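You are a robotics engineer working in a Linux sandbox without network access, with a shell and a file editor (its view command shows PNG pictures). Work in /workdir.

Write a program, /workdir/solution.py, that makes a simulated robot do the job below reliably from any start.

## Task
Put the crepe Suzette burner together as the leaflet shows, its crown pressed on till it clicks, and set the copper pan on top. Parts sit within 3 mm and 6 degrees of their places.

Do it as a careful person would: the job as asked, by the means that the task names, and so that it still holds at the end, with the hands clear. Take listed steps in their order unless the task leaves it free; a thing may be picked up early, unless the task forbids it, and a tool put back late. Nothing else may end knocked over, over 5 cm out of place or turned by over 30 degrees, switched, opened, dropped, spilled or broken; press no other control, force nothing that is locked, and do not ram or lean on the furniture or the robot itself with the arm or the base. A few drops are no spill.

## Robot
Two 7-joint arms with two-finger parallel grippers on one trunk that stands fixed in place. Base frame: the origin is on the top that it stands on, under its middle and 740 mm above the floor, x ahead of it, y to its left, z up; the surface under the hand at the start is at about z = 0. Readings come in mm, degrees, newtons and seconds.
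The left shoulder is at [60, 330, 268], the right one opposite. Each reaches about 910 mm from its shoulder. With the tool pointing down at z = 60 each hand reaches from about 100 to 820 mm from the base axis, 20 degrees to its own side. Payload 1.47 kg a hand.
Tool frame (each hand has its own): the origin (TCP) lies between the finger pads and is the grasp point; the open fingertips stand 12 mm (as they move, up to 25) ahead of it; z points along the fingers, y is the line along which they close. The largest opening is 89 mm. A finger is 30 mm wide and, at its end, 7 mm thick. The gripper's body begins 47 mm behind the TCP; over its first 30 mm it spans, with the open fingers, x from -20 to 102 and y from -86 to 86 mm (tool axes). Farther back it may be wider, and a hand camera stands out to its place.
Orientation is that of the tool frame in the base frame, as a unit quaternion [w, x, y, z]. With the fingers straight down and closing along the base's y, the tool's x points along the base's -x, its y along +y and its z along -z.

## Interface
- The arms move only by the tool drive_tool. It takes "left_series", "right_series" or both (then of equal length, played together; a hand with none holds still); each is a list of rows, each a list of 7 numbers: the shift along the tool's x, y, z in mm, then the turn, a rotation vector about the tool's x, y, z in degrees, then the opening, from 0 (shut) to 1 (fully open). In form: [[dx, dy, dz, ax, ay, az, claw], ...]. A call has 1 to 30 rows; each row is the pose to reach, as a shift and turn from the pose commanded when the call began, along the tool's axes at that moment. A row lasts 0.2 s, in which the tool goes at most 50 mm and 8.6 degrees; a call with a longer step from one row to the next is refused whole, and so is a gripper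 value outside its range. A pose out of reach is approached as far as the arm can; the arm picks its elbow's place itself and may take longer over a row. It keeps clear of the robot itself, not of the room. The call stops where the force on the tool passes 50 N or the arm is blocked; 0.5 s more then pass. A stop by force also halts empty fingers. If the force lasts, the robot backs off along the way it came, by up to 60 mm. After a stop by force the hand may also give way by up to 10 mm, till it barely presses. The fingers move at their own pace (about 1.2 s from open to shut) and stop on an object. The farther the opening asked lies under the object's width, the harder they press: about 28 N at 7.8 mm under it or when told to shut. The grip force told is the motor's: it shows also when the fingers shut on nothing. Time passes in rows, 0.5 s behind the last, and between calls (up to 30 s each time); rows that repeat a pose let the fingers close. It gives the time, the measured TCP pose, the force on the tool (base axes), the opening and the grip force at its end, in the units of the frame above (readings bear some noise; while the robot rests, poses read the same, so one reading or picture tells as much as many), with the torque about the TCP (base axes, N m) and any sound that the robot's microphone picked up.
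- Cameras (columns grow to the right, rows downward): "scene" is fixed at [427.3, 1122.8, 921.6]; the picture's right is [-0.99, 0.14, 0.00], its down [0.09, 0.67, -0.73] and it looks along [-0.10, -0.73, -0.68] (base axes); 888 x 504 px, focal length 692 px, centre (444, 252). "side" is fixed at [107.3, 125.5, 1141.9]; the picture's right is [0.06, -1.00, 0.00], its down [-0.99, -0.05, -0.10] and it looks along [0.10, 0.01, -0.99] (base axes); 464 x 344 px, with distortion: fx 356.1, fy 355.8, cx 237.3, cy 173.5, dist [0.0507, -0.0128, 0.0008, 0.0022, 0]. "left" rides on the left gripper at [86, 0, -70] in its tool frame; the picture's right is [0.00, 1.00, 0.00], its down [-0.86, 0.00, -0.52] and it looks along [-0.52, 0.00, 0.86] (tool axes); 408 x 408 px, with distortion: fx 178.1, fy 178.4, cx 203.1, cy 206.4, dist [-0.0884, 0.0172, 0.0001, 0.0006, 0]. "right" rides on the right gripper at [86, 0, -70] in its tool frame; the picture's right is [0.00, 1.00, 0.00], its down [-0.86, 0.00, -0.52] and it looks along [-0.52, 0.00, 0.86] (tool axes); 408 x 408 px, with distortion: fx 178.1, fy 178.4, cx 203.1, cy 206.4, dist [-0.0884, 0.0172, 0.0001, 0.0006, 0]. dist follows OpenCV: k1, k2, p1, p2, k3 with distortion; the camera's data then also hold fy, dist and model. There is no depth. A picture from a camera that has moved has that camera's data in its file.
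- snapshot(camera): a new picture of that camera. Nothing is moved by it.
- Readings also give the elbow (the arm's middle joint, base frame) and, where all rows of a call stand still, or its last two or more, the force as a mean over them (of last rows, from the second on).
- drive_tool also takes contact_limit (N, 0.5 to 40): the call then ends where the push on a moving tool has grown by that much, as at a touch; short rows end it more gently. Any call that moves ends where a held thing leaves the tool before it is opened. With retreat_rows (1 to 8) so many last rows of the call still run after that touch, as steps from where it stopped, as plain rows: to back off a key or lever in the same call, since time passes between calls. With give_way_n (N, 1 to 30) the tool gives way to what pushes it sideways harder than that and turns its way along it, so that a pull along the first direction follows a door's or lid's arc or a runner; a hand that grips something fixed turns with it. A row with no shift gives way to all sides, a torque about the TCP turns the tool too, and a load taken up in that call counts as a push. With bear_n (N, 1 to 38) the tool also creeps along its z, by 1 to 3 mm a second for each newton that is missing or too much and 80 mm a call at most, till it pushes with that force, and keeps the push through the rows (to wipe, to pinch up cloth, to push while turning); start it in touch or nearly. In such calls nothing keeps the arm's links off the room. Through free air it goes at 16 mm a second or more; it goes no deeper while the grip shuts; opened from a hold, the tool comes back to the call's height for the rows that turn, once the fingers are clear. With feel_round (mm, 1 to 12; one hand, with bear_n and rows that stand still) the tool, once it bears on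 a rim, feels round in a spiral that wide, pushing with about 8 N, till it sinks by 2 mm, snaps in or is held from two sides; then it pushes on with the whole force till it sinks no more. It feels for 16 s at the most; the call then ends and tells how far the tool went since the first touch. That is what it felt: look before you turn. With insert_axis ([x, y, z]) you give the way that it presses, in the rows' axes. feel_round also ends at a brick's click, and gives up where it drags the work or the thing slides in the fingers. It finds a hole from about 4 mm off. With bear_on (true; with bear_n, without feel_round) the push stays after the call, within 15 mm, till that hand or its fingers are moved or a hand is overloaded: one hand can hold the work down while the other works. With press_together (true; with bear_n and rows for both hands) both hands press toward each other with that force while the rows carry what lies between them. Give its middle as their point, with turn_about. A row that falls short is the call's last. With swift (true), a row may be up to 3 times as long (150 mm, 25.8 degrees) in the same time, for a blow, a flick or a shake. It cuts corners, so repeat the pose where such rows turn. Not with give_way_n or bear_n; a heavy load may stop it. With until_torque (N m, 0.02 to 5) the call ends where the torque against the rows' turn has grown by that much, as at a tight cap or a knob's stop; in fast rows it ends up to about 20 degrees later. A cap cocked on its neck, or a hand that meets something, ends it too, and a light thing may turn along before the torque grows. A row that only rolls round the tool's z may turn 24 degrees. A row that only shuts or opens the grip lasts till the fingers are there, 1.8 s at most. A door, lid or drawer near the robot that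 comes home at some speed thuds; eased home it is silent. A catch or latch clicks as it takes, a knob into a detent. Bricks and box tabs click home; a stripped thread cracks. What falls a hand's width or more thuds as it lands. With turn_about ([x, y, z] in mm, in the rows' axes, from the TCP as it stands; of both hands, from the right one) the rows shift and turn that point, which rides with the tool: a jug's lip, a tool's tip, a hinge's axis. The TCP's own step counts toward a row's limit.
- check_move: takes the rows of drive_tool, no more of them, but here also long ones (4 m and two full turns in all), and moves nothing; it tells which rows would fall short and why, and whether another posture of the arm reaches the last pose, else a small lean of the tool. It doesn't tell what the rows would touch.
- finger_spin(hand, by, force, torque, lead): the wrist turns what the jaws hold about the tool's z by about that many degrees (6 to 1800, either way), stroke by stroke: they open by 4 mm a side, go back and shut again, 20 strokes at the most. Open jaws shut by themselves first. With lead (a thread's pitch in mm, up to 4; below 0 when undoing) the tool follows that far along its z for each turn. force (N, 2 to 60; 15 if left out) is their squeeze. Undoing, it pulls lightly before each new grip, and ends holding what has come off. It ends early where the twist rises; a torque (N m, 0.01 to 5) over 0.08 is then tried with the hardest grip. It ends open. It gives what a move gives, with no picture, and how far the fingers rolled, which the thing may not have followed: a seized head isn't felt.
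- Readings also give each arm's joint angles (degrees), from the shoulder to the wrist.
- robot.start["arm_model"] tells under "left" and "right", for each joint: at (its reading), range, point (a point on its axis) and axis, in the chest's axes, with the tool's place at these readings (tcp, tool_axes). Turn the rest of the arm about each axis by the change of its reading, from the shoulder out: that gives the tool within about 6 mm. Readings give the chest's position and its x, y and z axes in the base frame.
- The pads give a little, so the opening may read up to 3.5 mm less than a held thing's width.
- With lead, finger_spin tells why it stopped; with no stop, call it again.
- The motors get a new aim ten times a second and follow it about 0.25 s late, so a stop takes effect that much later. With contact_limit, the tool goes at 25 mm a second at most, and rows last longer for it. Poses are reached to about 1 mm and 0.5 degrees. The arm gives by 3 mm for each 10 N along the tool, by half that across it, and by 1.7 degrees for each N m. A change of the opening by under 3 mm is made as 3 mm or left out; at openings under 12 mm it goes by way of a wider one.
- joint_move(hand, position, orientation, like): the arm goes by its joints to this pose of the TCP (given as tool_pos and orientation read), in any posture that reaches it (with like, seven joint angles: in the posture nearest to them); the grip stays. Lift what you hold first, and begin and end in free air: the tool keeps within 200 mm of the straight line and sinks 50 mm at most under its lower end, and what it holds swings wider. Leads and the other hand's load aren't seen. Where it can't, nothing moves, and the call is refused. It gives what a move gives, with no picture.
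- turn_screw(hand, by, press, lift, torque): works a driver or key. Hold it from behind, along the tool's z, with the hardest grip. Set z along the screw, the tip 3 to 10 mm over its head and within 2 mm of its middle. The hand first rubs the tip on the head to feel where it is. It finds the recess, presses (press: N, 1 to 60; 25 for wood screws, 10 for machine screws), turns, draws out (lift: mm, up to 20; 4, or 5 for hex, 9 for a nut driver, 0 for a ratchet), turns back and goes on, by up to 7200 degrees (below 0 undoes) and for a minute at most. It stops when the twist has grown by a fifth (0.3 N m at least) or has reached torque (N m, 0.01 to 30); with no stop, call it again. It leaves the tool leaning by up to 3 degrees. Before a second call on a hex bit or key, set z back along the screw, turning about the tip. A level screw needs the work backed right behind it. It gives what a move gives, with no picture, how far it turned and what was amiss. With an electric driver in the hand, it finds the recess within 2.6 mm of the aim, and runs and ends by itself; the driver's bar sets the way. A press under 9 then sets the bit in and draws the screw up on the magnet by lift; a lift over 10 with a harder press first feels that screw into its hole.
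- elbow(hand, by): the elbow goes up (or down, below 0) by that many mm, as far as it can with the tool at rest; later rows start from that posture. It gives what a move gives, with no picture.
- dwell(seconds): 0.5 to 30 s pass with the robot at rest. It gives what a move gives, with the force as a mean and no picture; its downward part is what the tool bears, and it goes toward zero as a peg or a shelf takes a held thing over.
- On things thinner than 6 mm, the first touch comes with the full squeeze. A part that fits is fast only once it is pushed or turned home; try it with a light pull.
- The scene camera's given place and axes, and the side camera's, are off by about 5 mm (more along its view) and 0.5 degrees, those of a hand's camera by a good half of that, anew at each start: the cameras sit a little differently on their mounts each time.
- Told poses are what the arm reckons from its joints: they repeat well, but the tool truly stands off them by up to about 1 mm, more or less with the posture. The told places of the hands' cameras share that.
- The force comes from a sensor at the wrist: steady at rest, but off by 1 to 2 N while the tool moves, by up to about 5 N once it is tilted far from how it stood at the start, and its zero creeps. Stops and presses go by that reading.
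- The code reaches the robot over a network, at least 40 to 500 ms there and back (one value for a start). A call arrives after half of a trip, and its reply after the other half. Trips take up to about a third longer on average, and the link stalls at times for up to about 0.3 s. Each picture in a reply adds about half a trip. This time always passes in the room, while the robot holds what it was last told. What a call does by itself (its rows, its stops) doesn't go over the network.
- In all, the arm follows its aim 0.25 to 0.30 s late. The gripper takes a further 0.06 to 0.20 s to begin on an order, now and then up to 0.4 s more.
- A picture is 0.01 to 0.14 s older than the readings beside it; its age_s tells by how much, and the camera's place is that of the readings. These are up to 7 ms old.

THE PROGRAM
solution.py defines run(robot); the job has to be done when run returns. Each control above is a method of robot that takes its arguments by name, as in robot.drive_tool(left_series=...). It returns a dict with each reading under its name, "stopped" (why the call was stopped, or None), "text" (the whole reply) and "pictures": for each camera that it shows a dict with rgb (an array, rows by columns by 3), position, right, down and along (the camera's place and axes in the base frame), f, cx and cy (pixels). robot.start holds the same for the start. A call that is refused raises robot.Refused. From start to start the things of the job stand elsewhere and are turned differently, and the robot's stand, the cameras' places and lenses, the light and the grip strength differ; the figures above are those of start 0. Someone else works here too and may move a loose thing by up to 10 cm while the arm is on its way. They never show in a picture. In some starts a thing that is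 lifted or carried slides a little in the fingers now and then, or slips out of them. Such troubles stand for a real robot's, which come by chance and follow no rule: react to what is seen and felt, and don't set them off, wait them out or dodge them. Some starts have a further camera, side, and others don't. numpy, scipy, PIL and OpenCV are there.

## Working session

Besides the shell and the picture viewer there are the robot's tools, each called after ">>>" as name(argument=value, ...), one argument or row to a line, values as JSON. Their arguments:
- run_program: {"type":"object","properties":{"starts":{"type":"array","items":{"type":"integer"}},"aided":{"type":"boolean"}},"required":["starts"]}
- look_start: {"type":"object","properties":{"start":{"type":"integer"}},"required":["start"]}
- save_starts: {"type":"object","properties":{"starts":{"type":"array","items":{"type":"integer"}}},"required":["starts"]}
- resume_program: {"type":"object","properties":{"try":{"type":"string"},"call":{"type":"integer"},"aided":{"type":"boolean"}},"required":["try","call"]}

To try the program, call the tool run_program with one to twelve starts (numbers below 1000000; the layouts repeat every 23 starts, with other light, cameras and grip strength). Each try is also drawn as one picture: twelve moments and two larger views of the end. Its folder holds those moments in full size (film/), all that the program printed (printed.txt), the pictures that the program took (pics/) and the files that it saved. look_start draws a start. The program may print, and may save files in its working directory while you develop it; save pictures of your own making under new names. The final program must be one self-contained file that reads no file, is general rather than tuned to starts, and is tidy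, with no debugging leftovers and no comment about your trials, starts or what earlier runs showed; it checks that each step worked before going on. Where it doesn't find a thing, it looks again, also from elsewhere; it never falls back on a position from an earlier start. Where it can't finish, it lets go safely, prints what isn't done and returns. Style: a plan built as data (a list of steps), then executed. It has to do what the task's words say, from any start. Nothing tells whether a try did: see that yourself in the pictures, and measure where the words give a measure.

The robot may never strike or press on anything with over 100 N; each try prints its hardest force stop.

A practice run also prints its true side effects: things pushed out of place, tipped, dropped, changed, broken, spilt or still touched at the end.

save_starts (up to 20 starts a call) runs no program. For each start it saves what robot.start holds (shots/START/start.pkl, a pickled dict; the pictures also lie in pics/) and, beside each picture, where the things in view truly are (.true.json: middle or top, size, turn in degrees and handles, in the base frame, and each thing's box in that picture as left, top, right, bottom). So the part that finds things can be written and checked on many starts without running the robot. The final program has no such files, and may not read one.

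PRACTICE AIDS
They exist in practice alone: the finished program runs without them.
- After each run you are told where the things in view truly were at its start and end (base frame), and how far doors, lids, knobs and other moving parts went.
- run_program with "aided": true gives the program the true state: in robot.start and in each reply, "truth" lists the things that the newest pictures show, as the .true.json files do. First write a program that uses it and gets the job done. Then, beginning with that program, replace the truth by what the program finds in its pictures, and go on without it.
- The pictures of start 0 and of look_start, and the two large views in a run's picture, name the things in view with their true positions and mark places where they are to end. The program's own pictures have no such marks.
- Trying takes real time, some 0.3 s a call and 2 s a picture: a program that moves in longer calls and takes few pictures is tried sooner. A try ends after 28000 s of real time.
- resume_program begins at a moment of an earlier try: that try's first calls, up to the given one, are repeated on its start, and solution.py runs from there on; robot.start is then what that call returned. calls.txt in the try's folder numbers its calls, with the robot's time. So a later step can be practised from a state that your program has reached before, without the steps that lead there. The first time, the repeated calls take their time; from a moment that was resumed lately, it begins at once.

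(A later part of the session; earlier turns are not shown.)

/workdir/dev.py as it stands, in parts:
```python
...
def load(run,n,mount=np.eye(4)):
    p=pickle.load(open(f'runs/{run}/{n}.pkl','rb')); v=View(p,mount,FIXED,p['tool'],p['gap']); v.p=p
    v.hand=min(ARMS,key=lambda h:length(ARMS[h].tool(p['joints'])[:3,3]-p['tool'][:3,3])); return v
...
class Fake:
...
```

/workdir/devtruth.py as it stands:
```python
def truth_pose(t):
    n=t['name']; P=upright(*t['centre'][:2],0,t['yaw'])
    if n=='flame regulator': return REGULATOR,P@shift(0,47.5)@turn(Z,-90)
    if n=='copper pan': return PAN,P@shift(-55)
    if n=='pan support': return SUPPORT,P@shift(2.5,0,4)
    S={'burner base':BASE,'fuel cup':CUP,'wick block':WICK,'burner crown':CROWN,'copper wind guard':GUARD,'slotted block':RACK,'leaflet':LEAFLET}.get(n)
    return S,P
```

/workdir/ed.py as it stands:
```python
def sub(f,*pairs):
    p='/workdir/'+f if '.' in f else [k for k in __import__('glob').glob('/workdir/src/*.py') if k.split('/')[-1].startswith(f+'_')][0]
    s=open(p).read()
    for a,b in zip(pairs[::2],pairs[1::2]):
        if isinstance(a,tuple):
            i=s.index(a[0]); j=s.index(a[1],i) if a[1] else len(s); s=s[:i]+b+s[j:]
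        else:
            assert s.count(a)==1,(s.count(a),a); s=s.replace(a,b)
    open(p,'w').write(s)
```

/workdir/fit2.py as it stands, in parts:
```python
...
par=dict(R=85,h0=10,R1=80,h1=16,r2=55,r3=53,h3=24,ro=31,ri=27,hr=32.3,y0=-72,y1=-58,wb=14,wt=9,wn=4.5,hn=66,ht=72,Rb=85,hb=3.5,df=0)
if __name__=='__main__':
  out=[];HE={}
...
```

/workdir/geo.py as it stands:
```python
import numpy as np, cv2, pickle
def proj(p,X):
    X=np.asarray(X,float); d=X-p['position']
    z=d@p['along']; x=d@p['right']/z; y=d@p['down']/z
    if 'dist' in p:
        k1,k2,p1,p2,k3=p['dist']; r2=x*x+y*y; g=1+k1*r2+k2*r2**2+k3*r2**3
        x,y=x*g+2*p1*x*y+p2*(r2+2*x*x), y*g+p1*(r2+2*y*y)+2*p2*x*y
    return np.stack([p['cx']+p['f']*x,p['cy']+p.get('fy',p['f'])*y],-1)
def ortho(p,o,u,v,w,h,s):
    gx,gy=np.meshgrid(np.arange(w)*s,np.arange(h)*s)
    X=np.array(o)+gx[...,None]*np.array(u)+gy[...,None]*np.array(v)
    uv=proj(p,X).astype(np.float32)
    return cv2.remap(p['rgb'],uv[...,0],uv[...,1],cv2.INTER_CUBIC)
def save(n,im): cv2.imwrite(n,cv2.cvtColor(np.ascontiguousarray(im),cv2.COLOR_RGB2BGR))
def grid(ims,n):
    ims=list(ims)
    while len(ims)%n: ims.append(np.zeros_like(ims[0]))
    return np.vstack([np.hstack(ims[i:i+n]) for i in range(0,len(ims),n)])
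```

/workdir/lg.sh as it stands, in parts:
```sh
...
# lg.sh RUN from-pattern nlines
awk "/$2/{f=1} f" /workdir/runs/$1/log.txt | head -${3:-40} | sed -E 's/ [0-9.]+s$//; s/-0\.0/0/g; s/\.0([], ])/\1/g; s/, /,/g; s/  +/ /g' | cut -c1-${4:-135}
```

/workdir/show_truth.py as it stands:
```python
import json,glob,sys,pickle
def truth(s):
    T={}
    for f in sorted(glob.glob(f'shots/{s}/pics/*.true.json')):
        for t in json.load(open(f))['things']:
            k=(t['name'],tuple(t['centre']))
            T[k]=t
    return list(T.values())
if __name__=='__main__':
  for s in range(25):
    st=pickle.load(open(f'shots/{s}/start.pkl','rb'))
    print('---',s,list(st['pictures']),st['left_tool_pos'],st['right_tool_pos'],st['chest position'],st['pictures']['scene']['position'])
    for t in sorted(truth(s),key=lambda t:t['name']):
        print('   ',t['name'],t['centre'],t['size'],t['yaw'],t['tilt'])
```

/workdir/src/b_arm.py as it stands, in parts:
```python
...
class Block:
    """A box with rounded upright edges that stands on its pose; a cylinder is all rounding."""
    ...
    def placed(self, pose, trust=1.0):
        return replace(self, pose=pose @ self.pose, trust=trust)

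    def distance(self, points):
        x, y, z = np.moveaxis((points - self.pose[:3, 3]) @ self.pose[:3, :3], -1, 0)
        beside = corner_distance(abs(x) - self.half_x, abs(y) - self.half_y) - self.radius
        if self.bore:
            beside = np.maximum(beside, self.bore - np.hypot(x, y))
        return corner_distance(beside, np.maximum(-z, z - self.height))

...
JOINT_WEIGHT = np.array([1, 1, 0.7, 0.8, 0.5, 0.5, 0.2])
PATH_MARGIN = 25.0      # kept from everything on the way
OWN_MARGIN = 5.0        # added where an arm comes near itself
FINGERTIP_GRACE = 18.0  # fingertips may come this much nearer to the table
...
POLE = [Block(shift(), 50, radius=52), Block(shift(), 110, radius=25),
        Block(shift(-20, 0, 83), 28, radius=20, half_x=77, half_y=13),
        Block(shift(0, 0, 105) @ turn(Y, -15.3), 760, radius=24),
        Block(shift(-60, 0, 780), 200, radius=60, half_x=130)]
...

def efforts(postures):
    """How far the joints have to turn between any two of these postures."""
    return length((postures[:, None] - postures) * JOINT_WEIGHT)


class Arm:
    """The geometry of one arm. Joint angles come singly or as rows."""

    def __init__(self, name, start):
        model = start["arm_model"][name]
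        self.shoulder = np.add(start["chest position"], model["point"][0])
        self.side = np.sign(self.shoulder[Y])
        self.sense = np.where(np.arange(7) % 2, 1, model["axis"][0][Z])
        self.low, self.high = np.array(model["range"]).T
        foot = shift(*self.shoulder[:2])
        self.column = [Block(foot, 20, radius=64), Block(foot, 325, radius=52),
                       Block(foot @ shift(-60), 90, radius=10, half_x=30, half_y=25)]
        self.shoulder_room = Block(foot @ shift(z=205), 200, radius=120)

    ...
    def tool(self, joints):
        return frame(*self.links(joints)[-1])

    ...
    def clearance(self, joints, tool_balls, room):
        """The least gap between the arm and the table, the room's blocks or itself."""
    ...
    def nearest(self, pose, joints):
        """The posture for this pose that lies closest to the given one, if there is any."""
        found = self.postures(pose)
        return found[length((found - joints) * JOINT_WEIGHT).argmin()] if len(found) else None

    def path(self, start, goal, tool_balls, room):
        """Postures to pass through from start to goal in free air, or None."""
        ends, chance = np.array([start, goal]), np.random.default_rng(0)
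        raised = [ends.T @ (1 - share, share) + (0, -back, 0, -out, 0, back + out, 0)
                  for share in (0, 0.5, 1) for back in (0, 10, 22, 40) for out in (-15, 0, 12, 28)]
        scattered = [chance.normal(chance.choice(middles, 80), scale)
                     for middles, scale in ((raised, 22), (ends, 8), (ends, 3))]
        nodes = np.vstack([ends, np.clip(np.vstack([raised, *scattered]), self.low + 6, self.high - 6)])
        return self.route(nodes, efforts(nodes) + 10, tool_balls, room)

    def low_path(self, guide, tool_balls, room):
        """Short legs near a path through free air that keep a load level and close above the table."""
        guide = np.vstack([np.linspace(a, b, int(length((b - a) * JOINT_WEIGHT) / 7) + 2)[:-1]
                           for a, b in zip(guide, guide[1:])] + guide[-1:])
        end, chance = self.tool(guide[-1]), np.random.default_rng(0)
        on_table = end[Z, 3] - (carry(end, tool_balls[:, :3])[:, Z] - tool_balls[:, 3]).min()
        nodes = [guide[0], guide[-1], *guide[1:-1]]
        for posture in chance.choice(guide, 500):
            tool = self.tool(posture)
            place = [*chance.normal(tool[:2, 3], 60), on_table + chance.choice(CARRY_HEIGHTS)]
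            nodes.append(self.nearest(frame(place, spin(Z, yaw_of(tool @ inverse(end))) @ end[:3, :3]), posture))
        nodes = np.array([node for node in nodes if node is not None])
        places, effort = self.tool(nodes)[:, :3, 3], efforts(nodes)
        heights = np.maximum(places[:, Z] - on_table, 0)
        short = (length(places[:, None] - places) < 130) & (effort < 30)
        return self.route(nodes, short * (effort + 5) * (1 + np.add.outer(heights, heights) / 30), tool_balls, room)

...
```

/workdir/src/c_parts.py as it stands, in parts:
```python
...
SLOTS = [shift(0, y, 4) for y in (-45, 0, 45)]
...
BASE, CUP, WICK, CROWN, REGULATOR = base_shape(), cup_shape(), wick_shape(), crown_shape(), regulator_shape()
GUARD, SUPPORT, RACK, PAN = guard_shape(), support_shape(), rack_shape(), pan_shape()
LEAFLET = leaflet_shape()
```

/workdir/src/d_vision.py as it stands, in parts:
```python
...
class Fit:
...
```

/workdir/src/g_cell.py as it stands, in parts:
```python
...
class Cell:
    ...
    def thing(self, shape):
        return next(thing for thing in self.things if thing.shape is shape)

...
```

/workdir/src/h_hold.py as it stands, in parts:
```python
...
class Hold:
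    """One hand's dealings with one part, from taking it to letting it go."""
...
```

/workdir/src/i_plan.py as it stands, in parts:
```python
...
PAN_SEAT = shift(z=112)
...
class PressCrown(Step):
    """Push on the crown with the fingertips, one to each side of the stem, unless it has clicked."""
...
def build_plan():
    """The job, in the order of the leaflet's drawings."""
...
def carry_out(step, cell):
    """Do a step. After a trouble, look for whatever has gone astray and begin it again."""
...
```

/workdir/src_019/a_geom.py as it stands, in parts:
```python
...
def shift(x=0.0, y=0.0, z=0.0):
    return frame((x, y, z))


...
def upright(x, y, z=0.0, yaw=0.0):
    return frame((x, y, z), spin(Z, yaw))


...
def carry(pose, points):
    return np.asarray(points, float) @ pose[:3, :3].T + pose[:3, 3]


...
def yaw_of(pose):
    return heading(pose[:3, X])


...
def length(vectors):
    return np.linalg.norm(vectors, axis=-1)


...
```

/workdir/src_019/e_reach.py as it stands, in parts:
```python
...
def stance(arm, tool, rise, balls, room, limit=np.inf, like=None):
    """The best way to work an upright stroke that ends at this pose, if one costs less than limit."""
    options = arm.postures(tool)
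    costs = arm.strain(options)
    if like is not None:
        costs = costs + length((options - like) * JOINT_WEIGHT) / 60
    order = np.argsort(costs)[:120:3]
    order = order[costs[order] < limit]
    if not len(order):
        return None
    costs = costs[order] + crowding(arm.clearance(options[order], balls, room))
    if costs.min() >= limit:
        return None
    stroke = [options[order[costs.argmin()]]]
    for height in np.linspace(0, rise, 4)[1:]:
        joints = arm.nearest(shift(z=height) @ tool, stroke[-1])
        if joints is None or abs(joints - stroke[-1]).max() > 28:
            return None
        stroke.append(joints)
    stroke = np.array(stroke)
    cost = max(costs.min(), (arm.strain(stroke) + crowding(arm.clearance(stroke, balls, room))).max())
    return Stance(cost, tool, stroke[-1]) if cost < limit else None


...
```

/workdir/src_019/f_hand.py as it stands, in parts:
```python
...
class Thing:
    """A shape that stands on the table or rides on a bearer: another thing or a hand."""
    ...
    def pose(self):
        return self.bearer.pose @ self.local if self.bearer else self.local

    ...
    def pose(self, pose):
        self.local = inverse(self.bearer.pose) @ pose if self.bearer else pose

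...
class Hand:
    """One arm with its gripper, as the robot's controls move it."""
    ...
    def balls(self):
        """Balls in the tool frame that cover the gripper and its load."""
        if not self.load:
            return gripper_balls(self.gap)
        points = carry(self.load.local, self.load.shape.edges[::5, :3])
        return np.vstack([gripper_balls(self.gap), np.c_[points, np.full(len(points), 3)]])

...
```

View /workdir/runs/020_start1/film.png

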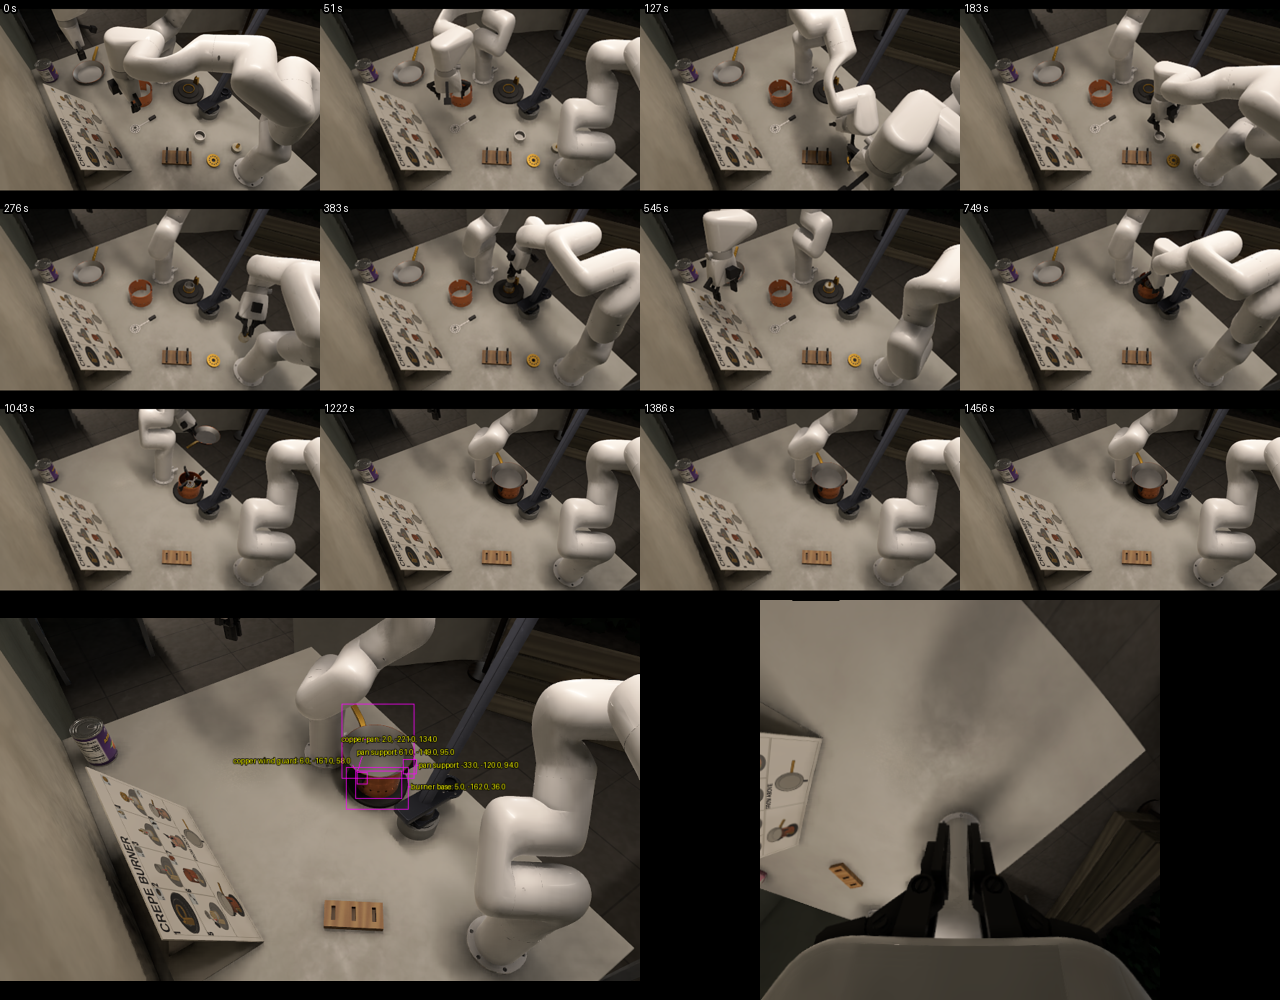

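```bash
cd /workdir && grep -v -E "  fit |plain|held z" runs/020_start1/log.txt | grep -B4 "no way" | cut -c1-125 | sed -E 's/\.0([], ])/\1/g; s/, /,/g'; echo; grep -v -E "  fit |plain|held z" runs/020_start3/log.txt | grep -B7 "no way" | cut -c1-200 | sed -E 's/\.0([], ])/\1/g; s/, /,/g'
```

```text
132 drive r [138.6,93.9,63.3] F [0,0,-1] gap 50.1  
135 drive r [139,94.7,39] F [0,0,0] gap 50.1 STOP stopped in row 12 (right hand): the force on the tool change 
137 drive r [139,94.8,39] F [0,0,-0] gap 62  
139 drive r [139.5,95,148.8] F [0,0,-1] gap 62  
139 PRINT set the fuel cup in the base's ring: there is no way through for the right arm
--
281 drive l [24.6,220.6,87] F [-1,-0,-0] gap 14  
284 drive l [23.8,219.7,64.2] F [-1,-1,1] gap 14 STOP stopped in row 10 (left hand): the force on the tool change
286 drive l [23.8,219.7,64.1] F [-1,-0,0] gap 25.6  
288 drive l [24,219.8,172.7] F [-1,-0,0] gap 25.6  
288 PRINT put the wick block in the cup: there is no way through for the left arm
--
320 --- choice right cost 6.44 grasp 3 tilt 30.0
324 joint l [221,142.3,319.4] F [-1,-1,0] gap 34.1 q [38,-42,9,136,3,91,66] dq 0.3  
326 joint l [383.3,517.3,361.7] F [-0,-0,0] gap 34.1 q [-31,-20,1,115,0,85,0] dq 0.9  
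329 drive r [124.4,-697.4,361.7] F [0,0,-0] gap 34.1  
329 PRINT put the wick block in the cup: there is no way through for the right arm
--
443 drive r [153.9,210.1,56.1] F [-0,0,0] gap 6 STOP stopped in row 4 (right hand): the held thing left the tool;
443 PRINT set the crown over the stem: the burner crown is not where it was
445 drive r [154.1,209.6,136.2] F [0,0,-0] gap 0  
450 joint r [333,104.9,308.1] F [0,0,-0] gap 0 q [64,-7,-8,117,4,52,24] dq 5.73  
450 REFUSED joint_move right [88,-8,-3,118,-8,57,29] it found no way there; nothing moved
452 joint r [227.8,144.3,303] F [-0,0,-0] gap 0 q [70,-7,1,117,-1,54,26] dq 6.85  
452 REFUSED joint_move right [88,-8,-3,118,-8,57,29] it found no way there; nothing moved
453 joint r [175,155.3,301.9] F [0,0,-0] gap 0 q [79,-7,-1,117,-5,55,28] dq 0.18  
453 REFUSED joint_move right [88,-8,-3,118,-8,57,29] it found no way there; nothing moved
458 joint r [330.2,244.4,438.1] F [0,0,-0] gap 0 q [68,23,-6,58,5,82,-135] dq 1  
458 REFUSED joint_move right [70,32,1,60,11,97,-129] it found no way there; nothing moved
459 joint r [270.5,245.4,361.4] F [0,-0,-0] gap 0 q [69,27,-3,59,8,89,-132] dq 0.23  
459 REFUSED joint_move right [70,32,1,60,11,97,-129] it found no way there; nothing moved
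--
534 drive r [149.1,210.3,53] F [-0,0,-1] gap 57.6  
538 drive r [148.5,211.5,28.6] F [0,-0,1] gap 57.6 STOP stopped in row 12 (right hand): the force on the tool chang
540 drive r [148.5,211.6,28.6] F [0,0,-0] gap 70.5  
542 drive r [149.1,211.2,138.5] F [-0,0,0] gap 70.5  
542 PRINT set the crown over the stem: there is no way through for the right arm
--
639 drive l [264,-120.9,53.6] F [-0,-0,1] gap 16  
643 drive l [264.1,-122.2,28.2] F [-0,1,1] gap 16 STOP stopped in row 12 (left hand): the force on the tool chang
645 drive l [264.1,-122.3,28.2] F [-0,0,1] gap 27.9  
647 drive l [264,-121.5,137.5] F [-0,0,0] gap 27.9  
647 PRINT lay the regulator on the crown: there is no way through for the left arm
--
998 drive r [320.3,-602.9,28.8] F [0,-0,-3] gap 4 STOP stopped in row 12 (right hand): the force on the tool chan
1000 drive r [320.4,-602.7,28.8] F [0,0,0] gap 12  
1002 drive r [299.5,-608.1,54.8] F [0,0,0] gap 12  
1004 drive r [299.1,-608.5,141.2] F [1,0,0] gap 12  
1004 PRINT set the pan on top: there is no way through for the right arm

513 drive l [405.3,-210.6,136.8] F [-0,0,-4] gap 3.2  
544 joint l [408.8,-214.4,139.8] F [-0,0,-5] gap 3.2 q [86,30,-25,103,-38,33,-2] dq 0.96  
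548 drive l [409.6,-213.1,55.2] F [-0,0,-4] gap 3.2  
552 drive l [410.2,-214.1,28.8] F [0,-1,-2] gap 3.2 STOP stopped in row 12 (left hand): the force on the tool changed 
554 drive l [410.4,-213.9,29] F [-0,0,0] gap 12  
555 drive l [389.2,-211.2,55.4] F [0,0,0] gap 12  
557 drive l [389.6,-210.9,139.7] F [-0,0,0] gap 12  
557 PRINT set the pan on top: there is no way through for the left arm
--
574 drive r [571.2,-311.4,54.8] F [0,0,0] gap 12  
576 drive r [557.2,-294.6,28.8] F [0,0,0] gap 12  
578 drive r [557,-293.3,29] F [-1,2,3] gap 4  
580 drive r [557.4,-295.3,56.5] F [0,0,-4] gap 4  
591 drive r [557.3,-295.1,138.3] F [0,0,-4] gap 4  
599 joint r [594.4,-258,200.6] F [0,-1,-4] gap 4 q [-12,29,14,85,17,84,-53] dq 1.17  
602 joint r [549.9,190.2,303.7] F [0,0,-5] gap 4 q [28,22,18,97,67,24,-29] dq 0.81  
602 REFUSED joint_move right [68,15,23,109,119,-38,-7] it found no way there; nothing moved
604 joint r [414.1,249.8,284.7] F [-0,-0,-4] gap 4 q [46,19,22,102,99,-7,-25] dq 6.89  
604 REFUSED joint_move right [68,15,23,109,119,-38,-7] it found no way there; nothing moved
```

```bash
cd /workdir && awk '$1>=1004 && $1<=1180' runs/020_start1/log.txt | grep -v -E "  fit pan|plain" | sed -E 's/ [0-9.]+s$//; s/-0\.0/0/g; s/\.0([], ])/\1/g; s/, /,/g; s/  +/ /g' | cut -c1-110 | head -64
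```

```text
1004 drive r [299.1,-608.5,141.2] F [1,0,0] gap 12 
1004 PRINT set the pan on top: there is no way through for the right arm
1004 --- choice right cost 11.27 grasp 37 tilt 39.8
1005 drive r [299,-608.6,141.1] F [1,0,0] gap 12 
1006 joint r [312.1,-652.4,176] F [1,0,0] gap 12 q [-71,-14,4,147,56,47,142] dq 1.23 
1009 joint r [231.3,-794,167.1] F [0,0,-1] gap 12 q [-90,-4,17,147,-30,3,48] dq 2.16 
1012 joint r [315.2,-577.6,138.5] F [1,0,0] gap 12 q [-106,5,27,147,-114,-42,-46] dq 7.62 
1017 drive r [295.2,-577.6,53.3] F [1,0,0] gap 12 
1019 drive r [314.8,-578,28.6] F [1,0,0] gap 12 
1021 drive r [315.6,-578,29.5] F [2,0,3] gap 4.4 
1021 held z -0.67 off [0.5,-0.9,3.5,-0.9,0.1,0]
1023 drive r [315.2,-577.9,56.1] F [1,0,-5] gap 4.4 
1023 held z 24.74 off [0.5,-1,3.5,-0.7,0.1,-0.1]
1029 joint r [302.7,-652.6,47.6] F [0,0,-4] gap 4.4 q [-108,31,25,133,-118,-30,-54] dq 3.77 
1030 joint r [345,-692.2,72.8] F [0,0,-5] gap 4.4 q [-104,35,31,117,-135,-31,-28] dq 4.02 
1032 joint r [328.6,-763.6,47.5] F [1,0,-5] gap 4.4 q [-116,34,49,127,-141,8,18] dq 0.86 
1033 joint r [249.5,-806.5,47.7] F [1,0,-5] gap 4.4 q [-129,38,49,124,-140,1,4] dq 1.64 
1035 joint r [158.3,-869.9,47.8] F [1,0,-5] gap 4.4 q [-129,36,41,119,-138,3,14] dq 2.26 
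1036 joint r [36.8,-876.6,47.6] F [1,1,-5] gap 4.4 q [-124,27,29,125,-118,18,30] dq 3.03 
1037 joint r [-36.2,-784.6,48.1] F [1,0,-5] gap 4.4 q [-128,14,26,141,-116,23,45] dq 5.01 
1038 joint r [-161.1,-762.4,47.3] F [1,1,-5] gap 4.4 q [-131,16,17,137,-107,25,42] dq 5.56 
1039 joint r [-238.7,-757.8,47.9] F [0,0,-5] gap 4.4 q [-136,20,10,130,-113,18,40] dq 0.92 
1040 joint r [-320.2,-704,47.5] F [0,0,-5] gap 4.4 q [-125,22,-9,128,-96,18,37] dq 3.5 
1042 joint r [-330.8,-607.7,48.1] F [0,0,-5] gap 4.4 q [-125,16,-14,137,-88,25,42] dq 3.42 
1043 joint r [-304.3,-517.4,48.4] F [0,0,-5] gap 4.4 q [-123,12,-15,140,-59,43,48] dq 4.58 
1044 joint r [-358.4,-453.1,47.9] F [0,1,-5] gap 4.4 q [-136,13,-16,140,-68,37,45] dq 3.63 
1046 joint r [-301,-365.7,47.9] F [0,1,-4] gap 4.4 q [-136,5,-21,150,-64,42,52] dq 0.29 
1047 joint r [-271.2,-349.9,73.5] F [0,0,-5] gap 4.4 q [-136,-6,-22,157,-64,47,49] dq 1.49 
1048 joint r [-201,-258.6,127.8] F [0,0,-4] gap 4.4 q [-141,-22,-26,158,-48,71,53] dq 1.94 
1050 joint r [-126.3,-216.5,213.9] F [0,0,-4] gap 4.4 q [-150,-41,-24,154,-38,96,65] dq 1.76 
1051 joint r [-71.4,-214.5,210] F [-2,0,-4] gap 4 q [-154,-43,-26,154,-33,104,71] dq 0.39 
1051 held z 180.61 off [1.2,-1.7,2.5,-1.5,-4.1,-0.1]
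1051 fit base v[152] s0.69 e881 d[-0.3,0.2,0.3,0,0,-0.1] err[-0.1 1.3 z0.3/0 y-0.2 t0.0/0]
1056 drive r [-68.8,-215.4,158.3] F [-1,0,-4] gap 3.6 
1056 held z 129.23 off [3.8,-2.1,4,-2.9,-14.9,-0.3]
1056 fit base v[153] s0.67 e665 d[0.2,-0.3,0.6,0,0,-0.1] err[-0.4 1 z0.6/0 y-0.3 t0.1/0]
1058 drive r [-68.7,-218,160.1] F [-4,0,-3] gap 4 
1058 held z 126.86 off [4.7,-1.9,5.4,-2.4,-24,-0.3]
1058 fit base v[154] s0.68 e586 d[-0.2,0.2,0.7,-0.1,0,0.1] err[-0.3 1.2 z0.7/0 y-0.3 t0.1/0]
1061 drive r [-66.7,-218,159] F [-7,2,-5] gap 4.4 
1061 held z 124.67 off [3.8,-2,7.7,-2.2,-33.3,-0.3]
1061 fit base v[155] s0.61 e511 d[0.4,-0.1,0.5,-0.1,0,0] err[-0.3 0.8 z0.5/0 y-0.3 t0.1/0]
1064 drive r [-65.5,-219.1,156.4] F [-1,0,-1] gap 4.8 STOP stopped in row 4 (right hand): the force on the too
1064 held z 124.25 off [3.3,-2.1,8.9,-2.6,-39.2,-0.4]
1066 drive r [-65.1,-220.6,160.4] F [-4,2,-4] gap 5.2 
1067 drive r [-65.4,-220.9,154.2] F [-4,1,-4] gap 4.8 STOP stopped in row 5 (right hand): the force on the too
1067 held z 119.72 off [0.7,-1.9,9.5,-2.4,-47.7,-0.2]
1069 drive r [-64.9,-220.5,155.8] F [-4,0,-5] gap 5.2 
1070 drive r [-64.9,-220.5,155.8] F [-4,0,-5] gap 5.2 
1070 held z 120.28 off [-0.1,-1.9,10.1,-2.2,-49.8,0.2]
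1071 drive r [-64.9,-220.5,155.8] F [-4,0,-5] gap 5.2 
1072 drive r [-64.9,-220.5,155.8] F [-4,0,-5] gap 5.2 
1072 held z 120.25 off [-0.1,-1.9,10.1,-2.2,-49.8,0.1]
1074 drive r [-64.9,-220.5,155.8] F [-4,0,-5] gap 5.2 
1075 drive r [-64.9,-220.5,155.8] F [-4,0,-5] gap 5.2 
1075 held z 120.25 off [-0.1,-1.9,10.1,-2.2,-49.8,0.1]
1077 drive r [-64.9,-220.5,155.8] F [-4,0,-5] gap 5.2 
1078 drive r [-64.9,-220.5,155.8] F [-4,0,-5] gap 5.2 
1078 held z 120.24 off [-0.1,-1.9,10.1,-2.1,-49.8,0.1]
1079 drive r [-64.9,-220.5,155.8] F [-4,0,-5] gap 5.2 
1080 drive r [-64.9,-220.5,155.8] F [-4,0,-5] gap 5.2 
1080 held z 120.21 off [-0.1,-1.9,10.1,-2.1,-49.8,0.1]
1082 drive r [-64.9,-220.5,155.8] F [-4,0,-5] gap 5.2 
1083 drive r [-64.9,-220.5,155.8] F [-4,0,-5] gap 5.2 
```

```bash
cd /workdir
cat > mot.py <<'E'
from dev import *
import builtins
S={}
def glide(self,target,pace=20,**o):
    q=self.arm.nearest(target,self.joints)
    if q is not None: self.joints=q
    self.reading=target; self.gap=max(self.opening,S.get('w',0) if self.opening==0 else 0)
def swing(self,goal):
    if self.load:
        P=self.arm.tool(np.linspace(self.joints,goal,9))@self.load.local; d=length(np.diff(P[:,:3,3],axis=0)).sum()
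        S['way']+=d; S['high']+=d*(P[:,Z,3]>60).mean(); S['lean']=max(S['lean'],max(map(lean_of,P))); S['xmin']=min(S['xmin'],P[:,X,3].min())
    S['n']+=1; self.joints=goal; self.reading=self.arm.tool(goal)
Hand.glide,Hand.swing=glide,swing
Cell.look=lambda s,c:1; Cell.measure=Cell.check_around=lambda *a:None; Hold.look=lambda s:1
Cell.match=lambda s,t,v,sp,pose=None:Fit(t.pose if pose is None else pose,.8 if pose is None or np.allclose(pose,t.pose) else .4,200)
mounting=lambda sh,v,p,sc:(np.eye(4),p[0],.8)
_seize=Hold.seize
def seize(s): S['w']=s.grasp.width; S['o'].append(f'{s.part.shape.name.split()[-1][:1]}{s.hand.name[0].upper()}{s.cost:.0f}'); _seize(s)
Hold.seize=seize
_press=PressCrown.press
def press(s,c,k):
    try: _press(s,c,k)
    except Trouble as t:
        if 'clicked' not in str(t): raise
PressCrown.press=press
_route=Arm.route
def route(s,*a):
    t=time.time(); r=_route(s,*a); S['t']=max(S['t'],time.time()-t)
    if r is None: S['fail']+=1; pickle.dump((s.side,a[0][:2],a[2],[vars(b) for b in a[3]]),open(f'/tmp/fail_{S["s"]}_{S["fail"]}.pkl','wb'))
    return r
Arm.route=route
def print(m): S['o'].append('['+m.split(': ')[-1][:28]+']')
seed=int(sys.argv[2]) if len(sys.argv)>2 else 0
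for s in (range(int(sys.argv[1]),23,2) if sys.argv[1] in '01' else map(int,sys.argv[1].strip(',').split(','))):
    Fake.start=pickle.load(open(f'shots/{s}/start.pkl','rb')); c=Cell(Fake); t0=time.time(); R=np.random.default_rng(seed)
    S.update(s=s,o=[],way=0,high=0,lean=0,xmin=999,n=0,t=0,fail=0)
    for t in truth(s):
        Sh,P=truth_pose(t)
        if Sh: c.things.append(Thing(Sh,P))
    if not any(t.shape is RACK for t in c.things): sp=[t for t in c.things if t.shape is SUPPORT]; c.things.append(Thing(RACK,np.mean([t.pose for t in sp],0)@shift(-2.5,0,-4)))
    c.things=[t for t in c.things if t.shape is not SUPPORT]+[Thing(SUPPORT,c.thing(RACK).pose@k@shift(2.5),c.thing(RACK)) for k in SLOTS]
    if seed:
        for t in c.things:
            if not t.bearer: t.pose=t.pose@upright(*R.normal(0,4,2),0,R.normal(0,2))
    have={t.shape for t in c.things}
    for st in build_plan()[2:]:
        if getattr(st,'shape',CROWN) in have and not carry_out(st,c): S['o'].append('FAILED'); break
    builtins.print(s,*S['o'],f"| way{S['way']:.0f} high{S['high']/S['way']:.2f} lean{S['lean']:.0f} x{S['xmin']:.0f} n{S['n']} none{S['fail']} t{S['t']:.0f}/{time.time()-t0:.0f}",flush=True)
E
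cat > mot.sh <<'E'
#!/bin/bash
cd /workdir; export OMP_NUM_THREADS=1 OPENBLAS_NUM_THREADS=1; rm -f /tmp/fail_*; (python mot.py 0 $1 > o0.txt 2>&1 & python mot.py 1 $1 > o1.txt 2>&1; wait); cat o0.txt o1.txt | sort -n
E
chmod +x mot.sh; timeout 570 ./mot.sh
```

```text
                                                                                                                                   ~~~~~~^^^
                                                                                                                                   ~~~~~~^^^
                                                 ~~~~~~~~~^^^^^^
                                                 ~~~~~~~~~^^^^^^
    def seize(s): S['w']=s.grasp.width; S['o'].append(f'{s.part.shape.name.split()[-1][:1]}{s.hand.name[0].upper()}{s.cost:.0f}'); _seize(s)
    def seize(s): S['w']=s.grasp.width; S['o'].append(f'{s.part.shape.name.split()[-1][:1]}{s.hand.name[0].upper()}{s.cost:.0f}'); _seize(s)
    if getattr(st,'shape',CROWN) in have and not carry_out(st,c): S['o'].append('FAILED'); break
    if getattr(st,'shape',CROWN) in have and not carry_out(st,c): S['o'].append('FAILED'); break
  File "/workdir/mot.py", line 18, in seize
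  File "/workdir/mot.py", line 18, in seize
  File "/workdir/mot.py", line 47, in <module>
  File "/workdir/mot.py", line 47, in <module>
  File "<string>", line 437, in calibrate
  File "<string>", line 437, in calibrate
  File "<string>", line 494, in seize
  File "<string>", line 494, in seize
  File "<string>", line 519, in take_up
  File "<string>", line 519, in take_up
  File "<string>", line 698, in do
  File "<string>", line 698, in do
  File "<string>", line 733, in fetch
  File "<string>", line 733, in fetch
  File "<string>", line 742, in bring
  File "<string>", line 742, in bring
  File "<string>", line 853, in carry_out
  File "<string>", line 853, in carry_out
  File "<string>", line 901, in mounting
  File "<string>", line 901, in mounting
AttributeError: 'int' object has no attribute 'visible'
AttributeError: 'int' object has no attribute 'visible'
Traceback (most recent call last):
Traceback (most recent call last):
```

```bash
cd /workdir && sed -i "1s/.*/exec(open('dev.py').read())/" mot.py && timeout 570 ./mot.sh 2>&1 | cut -c1-220 | tail -30
```

```text
(no output)
```

```bash
cd /workdir && pkill -f mot.py; cat o0.txt o1.txt | sort -n | cut -c1-220; ls /tmp/fail_*
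```

```text
0 cL5 bL2 cL2 rL1 gL1 sL5 sL3 sL5 pL7 | way3913 high0.48 lean6 x138 n77 none0 t3/28
1 cR5 [there is no way through for ] cL5 bL8 [there is no way through for ] bL15 [there is no way through for ] bR10 [there is no way through for ] bR19 [there is no way through for ] bL21 cR4 [there is no way through fo
2 cL6 bL2 cL0 rL7 gL0 sL2 sL3 sL2 pL7 | way4059 high0.65 lean58 x40 n69 none0 t1/23
3 cR2 bL4 cL3 rR6 gR0 sL3 sL4 sL4 pL10 [there is no way through for ] pR11 | way3112 high0.76 lean27 x143 n74 none3 t26/79
4 cL4 bL2 cL2 rL6 [there is no way through for ] [there is no way through for ] [there is no way through for ] [there is no way through for ] [there is no way through for ] [there is no way through for ] [there is no way
5 cL2 bL2 cL0 rL4 gR4 sR2 sR4 sL2 pR3 | way3660 high0.42 lean2 x32 n84 none0 t4/23
6 cR3 bR1 cR4 rR2 gR0 [no hand can look at the slot] [no hand can look at the slot] [no hand can look at the slot] [no hand can look at the slot] [no hand can look at the slot] [no hand can look at the slot] [no hand can
7 cL2 bL1 cL0 rL6 gL0 sL2 sL2 sL2 pL2 | way4418 high0.43 lean10 x115 n77 none0 t2/18
8 cL5 [there is no way through for ] cL11 [there is no way through for ] cR11 [there is no way through for ] cR15 [there is no way through for ] cL17 bL1 cR1 rL2 gL0 sL2 sR2 sR3 pR4 | way4033 high0.53 lean51 x-0 n88 none
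9 cR5 bR1 cL7 [there is no way through for ] cL13 rR0 gL3 sR2 sR2 sR2 pR4 | way4917 high0.43 lean5 x28 n99 none2 t13/60
10 cR2 bL3 cL1 rL0 gL0 sL2 sL3 sR4 pR2 | way5487 high0.64 lean13 x179 n86 none0 t1/12
11 cR2 bL5 cL0 rR5 gR0 sR2 sL2 sL3 pL4 | way3087 high0.70 lean25 x122 n73 none0 t6/25
12 cR2 bL4 cL1 rL7 gR0 sL4 sL4 sL3 pR8 | way5117 high0.55 lean57 x182 n94 none0 t1/15
14 cL3 bL2 cL0 rL2 gL0 sL4 sL4 sL7 pL11 [there is no way through for ] pR18 [there is no way through for ] [no hand can bring the copper] [no hand can bring the copper] [no hand can bring the copper] [no hand can bring t
16 cL3 bL4 cL0 rL2 gL0 sL2 sL2 sL3 pR5 | way3163 high0.54 lean3 x184 n70 none0 t1/17
18 cL2 bL1 cL0 rL4 gR0 sL2 sL3 sL6 pR6 | way3316 high0.49 lean17 x69 n78 none0 t3/26
20 cL6 bL3 cL0 rL2 gL0 sL3 sL3 sL2 pR10 [the right hand cannot reach ] pL12 | way3250 high0.58 lean8 x136 n75 none0 t1/19
22 cL3 bL2 cL1 rR2 gR0 sR2 sL2 sL3 pR5 | way3868 high0.54 lean6 x162 n88 none0 t1/19
/tmp/fail_13_1.pkl
/tmp/fail_13_2.pkl
/tmp/fail_14_1.pkl
/tmp/fail_14_2.pkl
/tmp/fail_14_3.pkl
/tmp/fail_14_4.pkl
/tmp/fail_1_1.pkl
/tmp/fail_1_10.pkl
/tmp/fail_1_11.pkl
/tmp/fail_1_12.pkl
/tmp/fail_1_13.pkl
/tmp/fail_1_14.pkl
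/tmp/fail_1_15.pkl
/tmp/fail_1_16.pkl
/tmp/fail_1_17.pkl
/tmp/fail_1_18.pkl
/tmp/fail_1_19.pkl
/tmp/fail_1_2.pkl
/tmp/fail_1_20.pkl
/tmp/fail_1_21.pkl
/tmp/fail_1_22.pkl
/tmp/fail_1_23.pkl
/tmp/fail_1_24.pkl
/tmp/fail_1_25.pkl
/tmp/fail_1_26.pkl
/tmp/fail_1_27.pkl
/tmp/fail_1_28.pkl
/tmp/fail_1_29.pkl
/tmp/fail_1_3.pkl
/tmp/fail_1_4.pkl
/tmp/fail_1_5.pkl
/tmp/fail_1_6.pkl
/tmp/fail_1_7.pkl
/tmp/fail_1_8.pkl
/tmp/fail_1_9.pkl
/tmp/fail_3_1.pkl
/tmp/fail_3_2.pkl
/tmp/fail_3_3.pkl
/tmp/fail_4_1.pkl
/tmp/fail_4_10.pkl
/tmp/fail_4_11.pkl
/tmp/fail_4_12.pkl
/tmp/fail_4_13.pkl
/tmp/fail_4_14.pkl
/tmp/fail_4_2.pkl
/tmp/fail_4_3.pkl
/tmp/fail_4_4.pkl
/tmp/fail_4_5.pkl
/tmp/fail_4_6.pkl
/tmp/fail_4_7.pkl
/tmp/fail_4_8.pkl
/tmp/fail_4_9.pkl
/tmp/fail_6_1.pkl
/tmp/fail_6_10.pkl
/tmp/fail_6_11.pkl
/tmp/fail_6_12.pkl
/tmp/fail_6_13.pkl
/tmp/fail_6_14.pkl
/tmp/fail_6_15.pkl
/tmp/fail_6_16.pkl
/tmp/fail_6_17.pkl
/tmp/fail_6_18.pkl
/tmp/fail_6_19.pkl
/tmp/fail_6_2.pkl
/tmp/fail_6_20.pkl
/tmp/fail_6_21.pkl
/tmp/fail_6_3.pkl
/tmp/fail_6_4.pkl
/tmp/fail_6_5.pkl
/tmp/fail_6_6.pkl
/tmp/fail_6_7.pkl
/tmp/fail_6_8.pkl
/tmp/fail_6_9.pkl
/tmp/fail_8_1.pkl
/tmp/fail_8_2.pkl
/tmp/fail_8_3.pkl
/tmp/fail_8_4.pkl
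/tmp/fail_8_5.pkl
/tmp/fail_8_6.pkl
/tmp/fail_9_1.pkl
/tmp/fail_9_2.pkl
```

```bash
cd /workdir && mkdir -p fails && cp /tmp/fail_* fails/ && cat > bench.py <<'E'
from dev import *
def cases():
    seen=set()
    for f in sorted(glob.glob('fails/*.pkl')):
        side,ends,balls,room=pickle.load(open(f,'rb')); room=[Block(**b) for b in room]; a=ARMS['left' if side>0 else 'right']
        k=tuple(ends.round().ravel())
        if k in seen: continue
        seen.add(k); yield f[11:-4],a,ends,balls,room
if __name__=='__main__':
  last=None
  for n,a,ends,balls,room in cases():
    key=(n.split('_')[0],tuple(ends[0].round()))
    if key==last: continue
    last=key
    o=[]
    for q in ends:
        cen,r=a.balls(q,balls); d=[(k.distance(cen)-r).min() if k.least<0 else 99 for k in room]; i=int(np.argmin(d))
        o.append(f"{q.round().astype(int).tolist()} c{a.clearance(q,balls,room):.0f} b{i}r{room[i].radius:.0f}h{room[i].height:.0f}:{d[i]:.0f}".replace(', ',','))
    print(n,'L' if a.side>0 else 'R',len(balls),*o)
E
python bench.py
```

```text
13_1 R 101 [129,-29,2,157,-8,81,-14] c22 b34r0h85:22 [51,-18,-5,150,-18,75,-24] c16 b34r0h85:16
14_1 L 205 [117,35,-53,116,-12,15,-27] c24 b33r0h85:24 [49,10,-3,111,16,96,112] c50 b29r0h30:60
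14_3 R 205 [51,9,10,144,126,-53,56] c18 b33r0h85:18 [24,-11,16,137,44,72,-35] c-13 b8r120h200:-13
1_1 R 101 [70,20,3,105,11,84,20] c22 b34r0h85:22 [114,-29,10,158,-8,78,-23] c16 b34r0h85:16
1_10 R 75 [120,11,-34,142,-31,-20,-151] c5 b33r0h85:5 [124,-19,11,151,-17,88,-22] c11 b33r0h85:11
1_11 R 83 [63,9,18,135,12,6,161] c16 b8r120h200:16 [114,-29,10,159,-8,77,-23] c24 b34r0h85:24
1_13 L 41 [116,10,-20,117,4,54,-119] c5 b8r120h200:5 [66,11,0,119,0,50,68] c29 b35r0h85:29
1_14 R 164 [46,-29,0,160,0,49,44] c22 b31r0h85:22 [34,-72,62,156,-122,-85,-138] c18 b3r24h760:18
1_16 L 41 [99,11,3,114,17,49,104] c12 b8r120h200:12 [-55,-45,0,135,0,90,0] c121 b27r0h140:99
1_3 L 75 [107,-45,-3,162,0,93,4] c23 b33r0h85:23 [73,3,14,131,42,41,84] c8 b8r120h200:8
1_5 L 75 [97,-42,-33,163,4,92,-144] c17 b33r0h85:17 [54,11,19,136,-92,-30,51] c11 b33r0h85:11
1_7 R 75 [119,10,-34,142,-32,-19,-151] c5 b8r120h200:5 [124,-19,11,151,-17,88,-22] c11 b33r0h85:11
3_1 L 205 [86,30,-25,104,-41,33,2] c24 b33r0h85:24 [-45,-43,-3,160,27,90,134] c10 b29r0h30:60
3_3 R 205 [-20,42,15,92,18,77,-53] c8 b24r0h2000:63 [57,18,40,112,114,-39,-2] c-13 b8r120h200:-13
4_1 L 41 [67,41,5,70,12,65,105] c25 b8r120h200:25 [-55,-45,0,135,0,90,0] c121 b28r0h140:99
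6_1 L 41 [0,-20,0,115,0,85,0] c-20 b26r0h2000:-20 [111,-14,8,152,170,-54,-34] c18 b26r0h2000:18
8_1 L 41 [74,3,0,130,0,47,54] c32 b35r0h85:32 [119,-33,5,159,-5,82,-14] c29 b3r24h760:29
8_3 R 41 [59,-28,1,158,-10,62,-34] c29 b35r0h85:29 [-136,-86,-75,115,-105,121,-56] c14 b8r120h200:14
8_4 R 101 [15,23,72,148,-21,-14,163] c22 b8r120h200:22 [23,9,32,126,0,91,6] c16 b34r0h85:16
8_6 L 235 [73,41,0,77,0,62,23] c21 b8r120h200:21 [67,8,0,113,0,59,-48] c36 b13r0h72:36
9_1 L 83 [114,-39,3,165,-5,83,-12] c22 b34r0h85:22 [73,38,-10,87,-25,36,-118] c24 b34r0h85:24
```

```bash
cd /workdir && cat > e1.py <<'E'
from ed import sub
sub('b',
("    def path(self, start, goal", "    def low_path"),
'''    def freedom(self, ends, tool_balls, room, margin):
        """A test of postures on a way between two ends: they keep a margin, as far as the ends allow."""
        at_ends = self.clearance(ends, tool_balls, room)

        def free(joints):
            needed = (at_ends - 3 + 0.7 * effort(joints[:, None] - ends)).min(1)
            return self.clearance(joints, tool_balls, room) > np.minimum(needed, margin)

        return free

    def path(self, start, goal, tool_balls, room):
        """Postures to pass through from start to goal in free air, both included, or None."""
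        ends, chance = np.array([start, goal]), np.random.default_rng(0)

        def aim(nearby):
            if chance.random() < 0.4:
                return chance.normal(nearby, 9 / JOINT_WEIGHT)
            back, out = chance.uniform((-10, -30), (45, 30))
            middle = start + chance.random() * (goal - start) + (0, -back, 0, -out, 0, back + out, 0)
            return chance.normal(middle, chance.uniform(0, 15) / JOINT_WEIGHT)

        for margin, rounds in PATH_SEARCHES:
            free = self.freedom(ends, tool_balls, room, margin)
            trees = [[start]], [[goal]]
            for count in range(rounds):
                tree, other = trees if count % 2 else trees[::-1]
                target = aim(tree[chance.integers(len(tree))][-1]) if count else goal
                branch = grow(tree, np.clip(target, self.low + 4, self.high - 4) if count else goal, free)
                meeting = branch and grow(other, branch[-1], free)
                if meeting and np.allclose(meeting[-1], branch[-1]):
                    way = branch + meeting[::-1]
                    return shortened(way if count % 2 else way[::-1], free)
        return None

''',
("        guide = np.vstack([np.linspace(a, b, int(length","        end, chance"),
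'''        guide = np.vstack([passage(a, b, 7)[:-1] for a, b in zip(guide, guide[1:])] + guide[-1:])
''',
("        places, effort = self.tool(nodes)",None),
'''        free = self.freedom(nodes[:2], tool_balls, room, CARRY_MARGIN)
        nodes = nodes[free(nodes)]
        places, efforts = self.tool(nodes)[:, :3, 3], effort(nodes[:, None] - nodes)
        heights = np.maximum(places[:, Z] - on_table, 0)
        short = (length(places[:, None] - places) < 130) & (efforts < 30)
        return cheapest(nodes, short * (efforts + 5) * (1 + np.add.outer(heights, heights) / 30), free)
''',
("def efforts(postures):","class Arm:"),
'''def effort(turns):
    """How much it takes to turn the joints by these angles."""
    return length(turns * JOINT_WEIGHT)


def passage(start, goal, step=1.5):
    return np.linspace(start, goal, int(effort(goal - start) / step) + 2)


def grow(tree, target, free):
    """Extend a tree, a list of ways from its root, towards a posture. Gives the new way, if it gets anywhere."""
    way = tree[effort(np.array([way[-1] for way in tree]) - target).argmin()]
    postures = passage(way[-1], target)
    reached = np.cumprod(free(postures)).sum()
    if reached < min(5, len(postures)):
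        return None
    tree.append(way + [target if reached == len(postures) else postures[reached * 3 // 4]])
    return tree[-1]


def shortened(way, free):
    """The way without the postures that can be left out."""
    for index in range(len(way) - 1, 1, -1):
        if free(passage(way[0], way[index])).all():
            return way[:1] + shortened(way[index:], free)
    return way[:1] + shortened(way[1:], free) if way else way


def cheapest(nodes, costs, free):
    """The cheapest free way from the first of some postures to the second, or None. Cost 0 means no leg."""
    checked = set()
    while len(checked) < 800:
        before = dijkstra(costs, indices=1, return_predecessors=True)[1]
        route = [0]
        while route[-1] > 1 or len(route) == 1:
            route.append(before[route[-1]])
        if route[-1] < 0:
            break
        fresh = [leg for leg in zip(route, route[1:]) if leg not in checked]
        if not fresh:
            return list(nodes[route])
        for a, b in fresh:
            checked |= {(a, b), (b, a)}
            if not free(passage(nodes[a], nodes[b])).all():
                costs[a, b] = costs[b, a] = 0
    return None


''',
"PATH_MARGIN = 25.0      # kept from everything on the way\n",
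"PATH_SEARCHES = ((25, 50), (13, 120), (5, 500))  # the margins that a way should keep, and the tries with each\nCARRY_MARGIN = 20.0\n",
"found[length((found - joints) * JOINT_WEIGHT).argmin()]","found[effort(found - joints).argmin()]",
'        self.low, self.high = np.array(model["range"]).T\n',
'        self.low, self.high = np.array(model["range"]).T\n        self.low[0], self.high[0] = -MOST_AZIMUTH, MOST_AZIMUTH\n',
"OWN_MARGIN = 5.0 ","MOST_AZIMUTH = 150.0    # no arm swings round behind its shoulder\nOWN_MARGIN = 5.0 ")
sub('e',"length((options - like) * JOINT_WEIGHT) / 60","effort(options - like) / 60")
sub('f',"        points = carry(self.load.local, self.load.shape.edges[::5, :3])\n",
"        points = carry(self.load.local, self.load.shape.edges[:, :3])\n        points = points[np.unique(points // 20, axis=0, return_index=True)[1]]\n")
E
python e1.py; cat > t1.py <<'E'
from bench import *
o=[]
for i,(n,a,ends,balls,room) in enumerate(cases()):
    if n.startswith('6_') or i%2: continue
    if len(balls)>100: p=balls[41:,:3]; balls=np.vstack([balls[:41],balls[41:][np.unique(p//20,axis=0,return_index=True)[1]]])
    t=time.time(); p=a.path(*ends,balls,room); t=time.time()-t
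    if p: Q=np.vstack([passage(x,y) for x,y in zip(p,p[1:])]); c=a.clearance(Q,balls,room)
    o.append(f"{n}:"+(f"{len(p)}n/{effort(np.diff(p,axis=0)).sum()/effort(ends[1]-ends[0]):.1f}x/c{c.min():.0f}" if p else 'NONE')+f"/{t:.1f}s")
print(*o)
E
python t1.py
```

```text
13_1:3n/1.3x/c16/0.2s 14_3:3n/1.4x/c-11/0.7s 1_10:5n/2.3x/c5/2.5s 1_13:4n/1.9x/c5/0.4s 1_16:4n/1.2x/c12/1.1s 1_5:5n/1.6x/c11/0.7s 3_1:4n/1.3x/c10/2.4s 4_1:3n/1.1x/c25/0.1s 8_1:4n/2.6x/c29/0.4s 8_3:NONE/7.7s 8_6:4n/2.3x/c21/0.5s
```

```bash
cd /workdir && cat > t2.py <<'E'
from dev import *
for s in range(23):
    T={S.name:P for t in truth(s) for S,P in [truth_pose(t)] if S}; B=T['burner base']; H=carry(B@PAN_SEAT,PAN.edges[:,:3])
    d={'L':length(H[:,:2]-(60,330)).min()-52,'R':length(H[:,:2]-(60,-330)).min()-52,'pole':min(b.distance(H).min() for b in POLE)}
    if 'leaflet' in T: d['leaf']=LEAFLET.bulk[0].placed(T['leaflet']).distance(H).min()
    k=min(d,key=d.get)
    if d[k]<100: print(s,B[:2,3],round(yaw_of(B)),k,round(d[k]),end=' | ')
E
python t2.py; python - <<'E'
from PIL import Image
im=Image.open('/workdir/runs/020_start1/film.png'); import glob
print(sorted(glob.glob('/workdir/runs/020_start1/film/*')))
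E
```

```text
0 [194. 187.] 8 L 54 | 1 [   5. -162.] -77 R -44 | 2 [425. 213.] -13 leaf 2 | 3 [254. 267.] -163 L 58 | 4 [ 237. -324.] -96 R 35 | 5 [ 245. -195.] -90 R 87 | 7 [379. 211.] -24 leaf 57 | 8 [ 205. -108.] 35 pole 72 | 9 [ 403. -289.] 8 leaf -2 | 12 [240. 191.] 100 L 86 | 13 [ 263. -211.] -176 R 46 | 14 [166.  57.] 95 pole 29 | 15 [ 261. -226.] 172 R 72 | 17 [375. 144.] -11 leaf 58 | 18 [ 284. -241.] -49 R 99 | 19 [177. 119.] -168 pole 46 | 20 [299. 108.] -167 pole 58 | 21 [235.  56.] 172 pole 52 | 22 [205. 101.] -108 pole 68 | ['/workdir/runs/020_start1/film/00_0s.png', '/workdir/runs/020_start1/film/01_51s.png', '/workdir/runs/020_start1/film/02_127s.png', '/workdir/runs/020_start1/film/03_183s.png', '/workdir/runs/020_start1/film/04_276s.png', '/workdir/runs/020_start1/film/05_383s.png', '/workdir/runs/020_start1/film/06_545s.png', '/workdir/runs/020_start1/film/07_749s.png', '/workdir/runs/020_start1/film/08_1043s.png', '/workdir/runs/020_start1/film/09_1222s.png', '/workdir/runs/020_start1/film/10_1386s.png', '/workdir/runs/020_start1/film/11_1456s.png']
```

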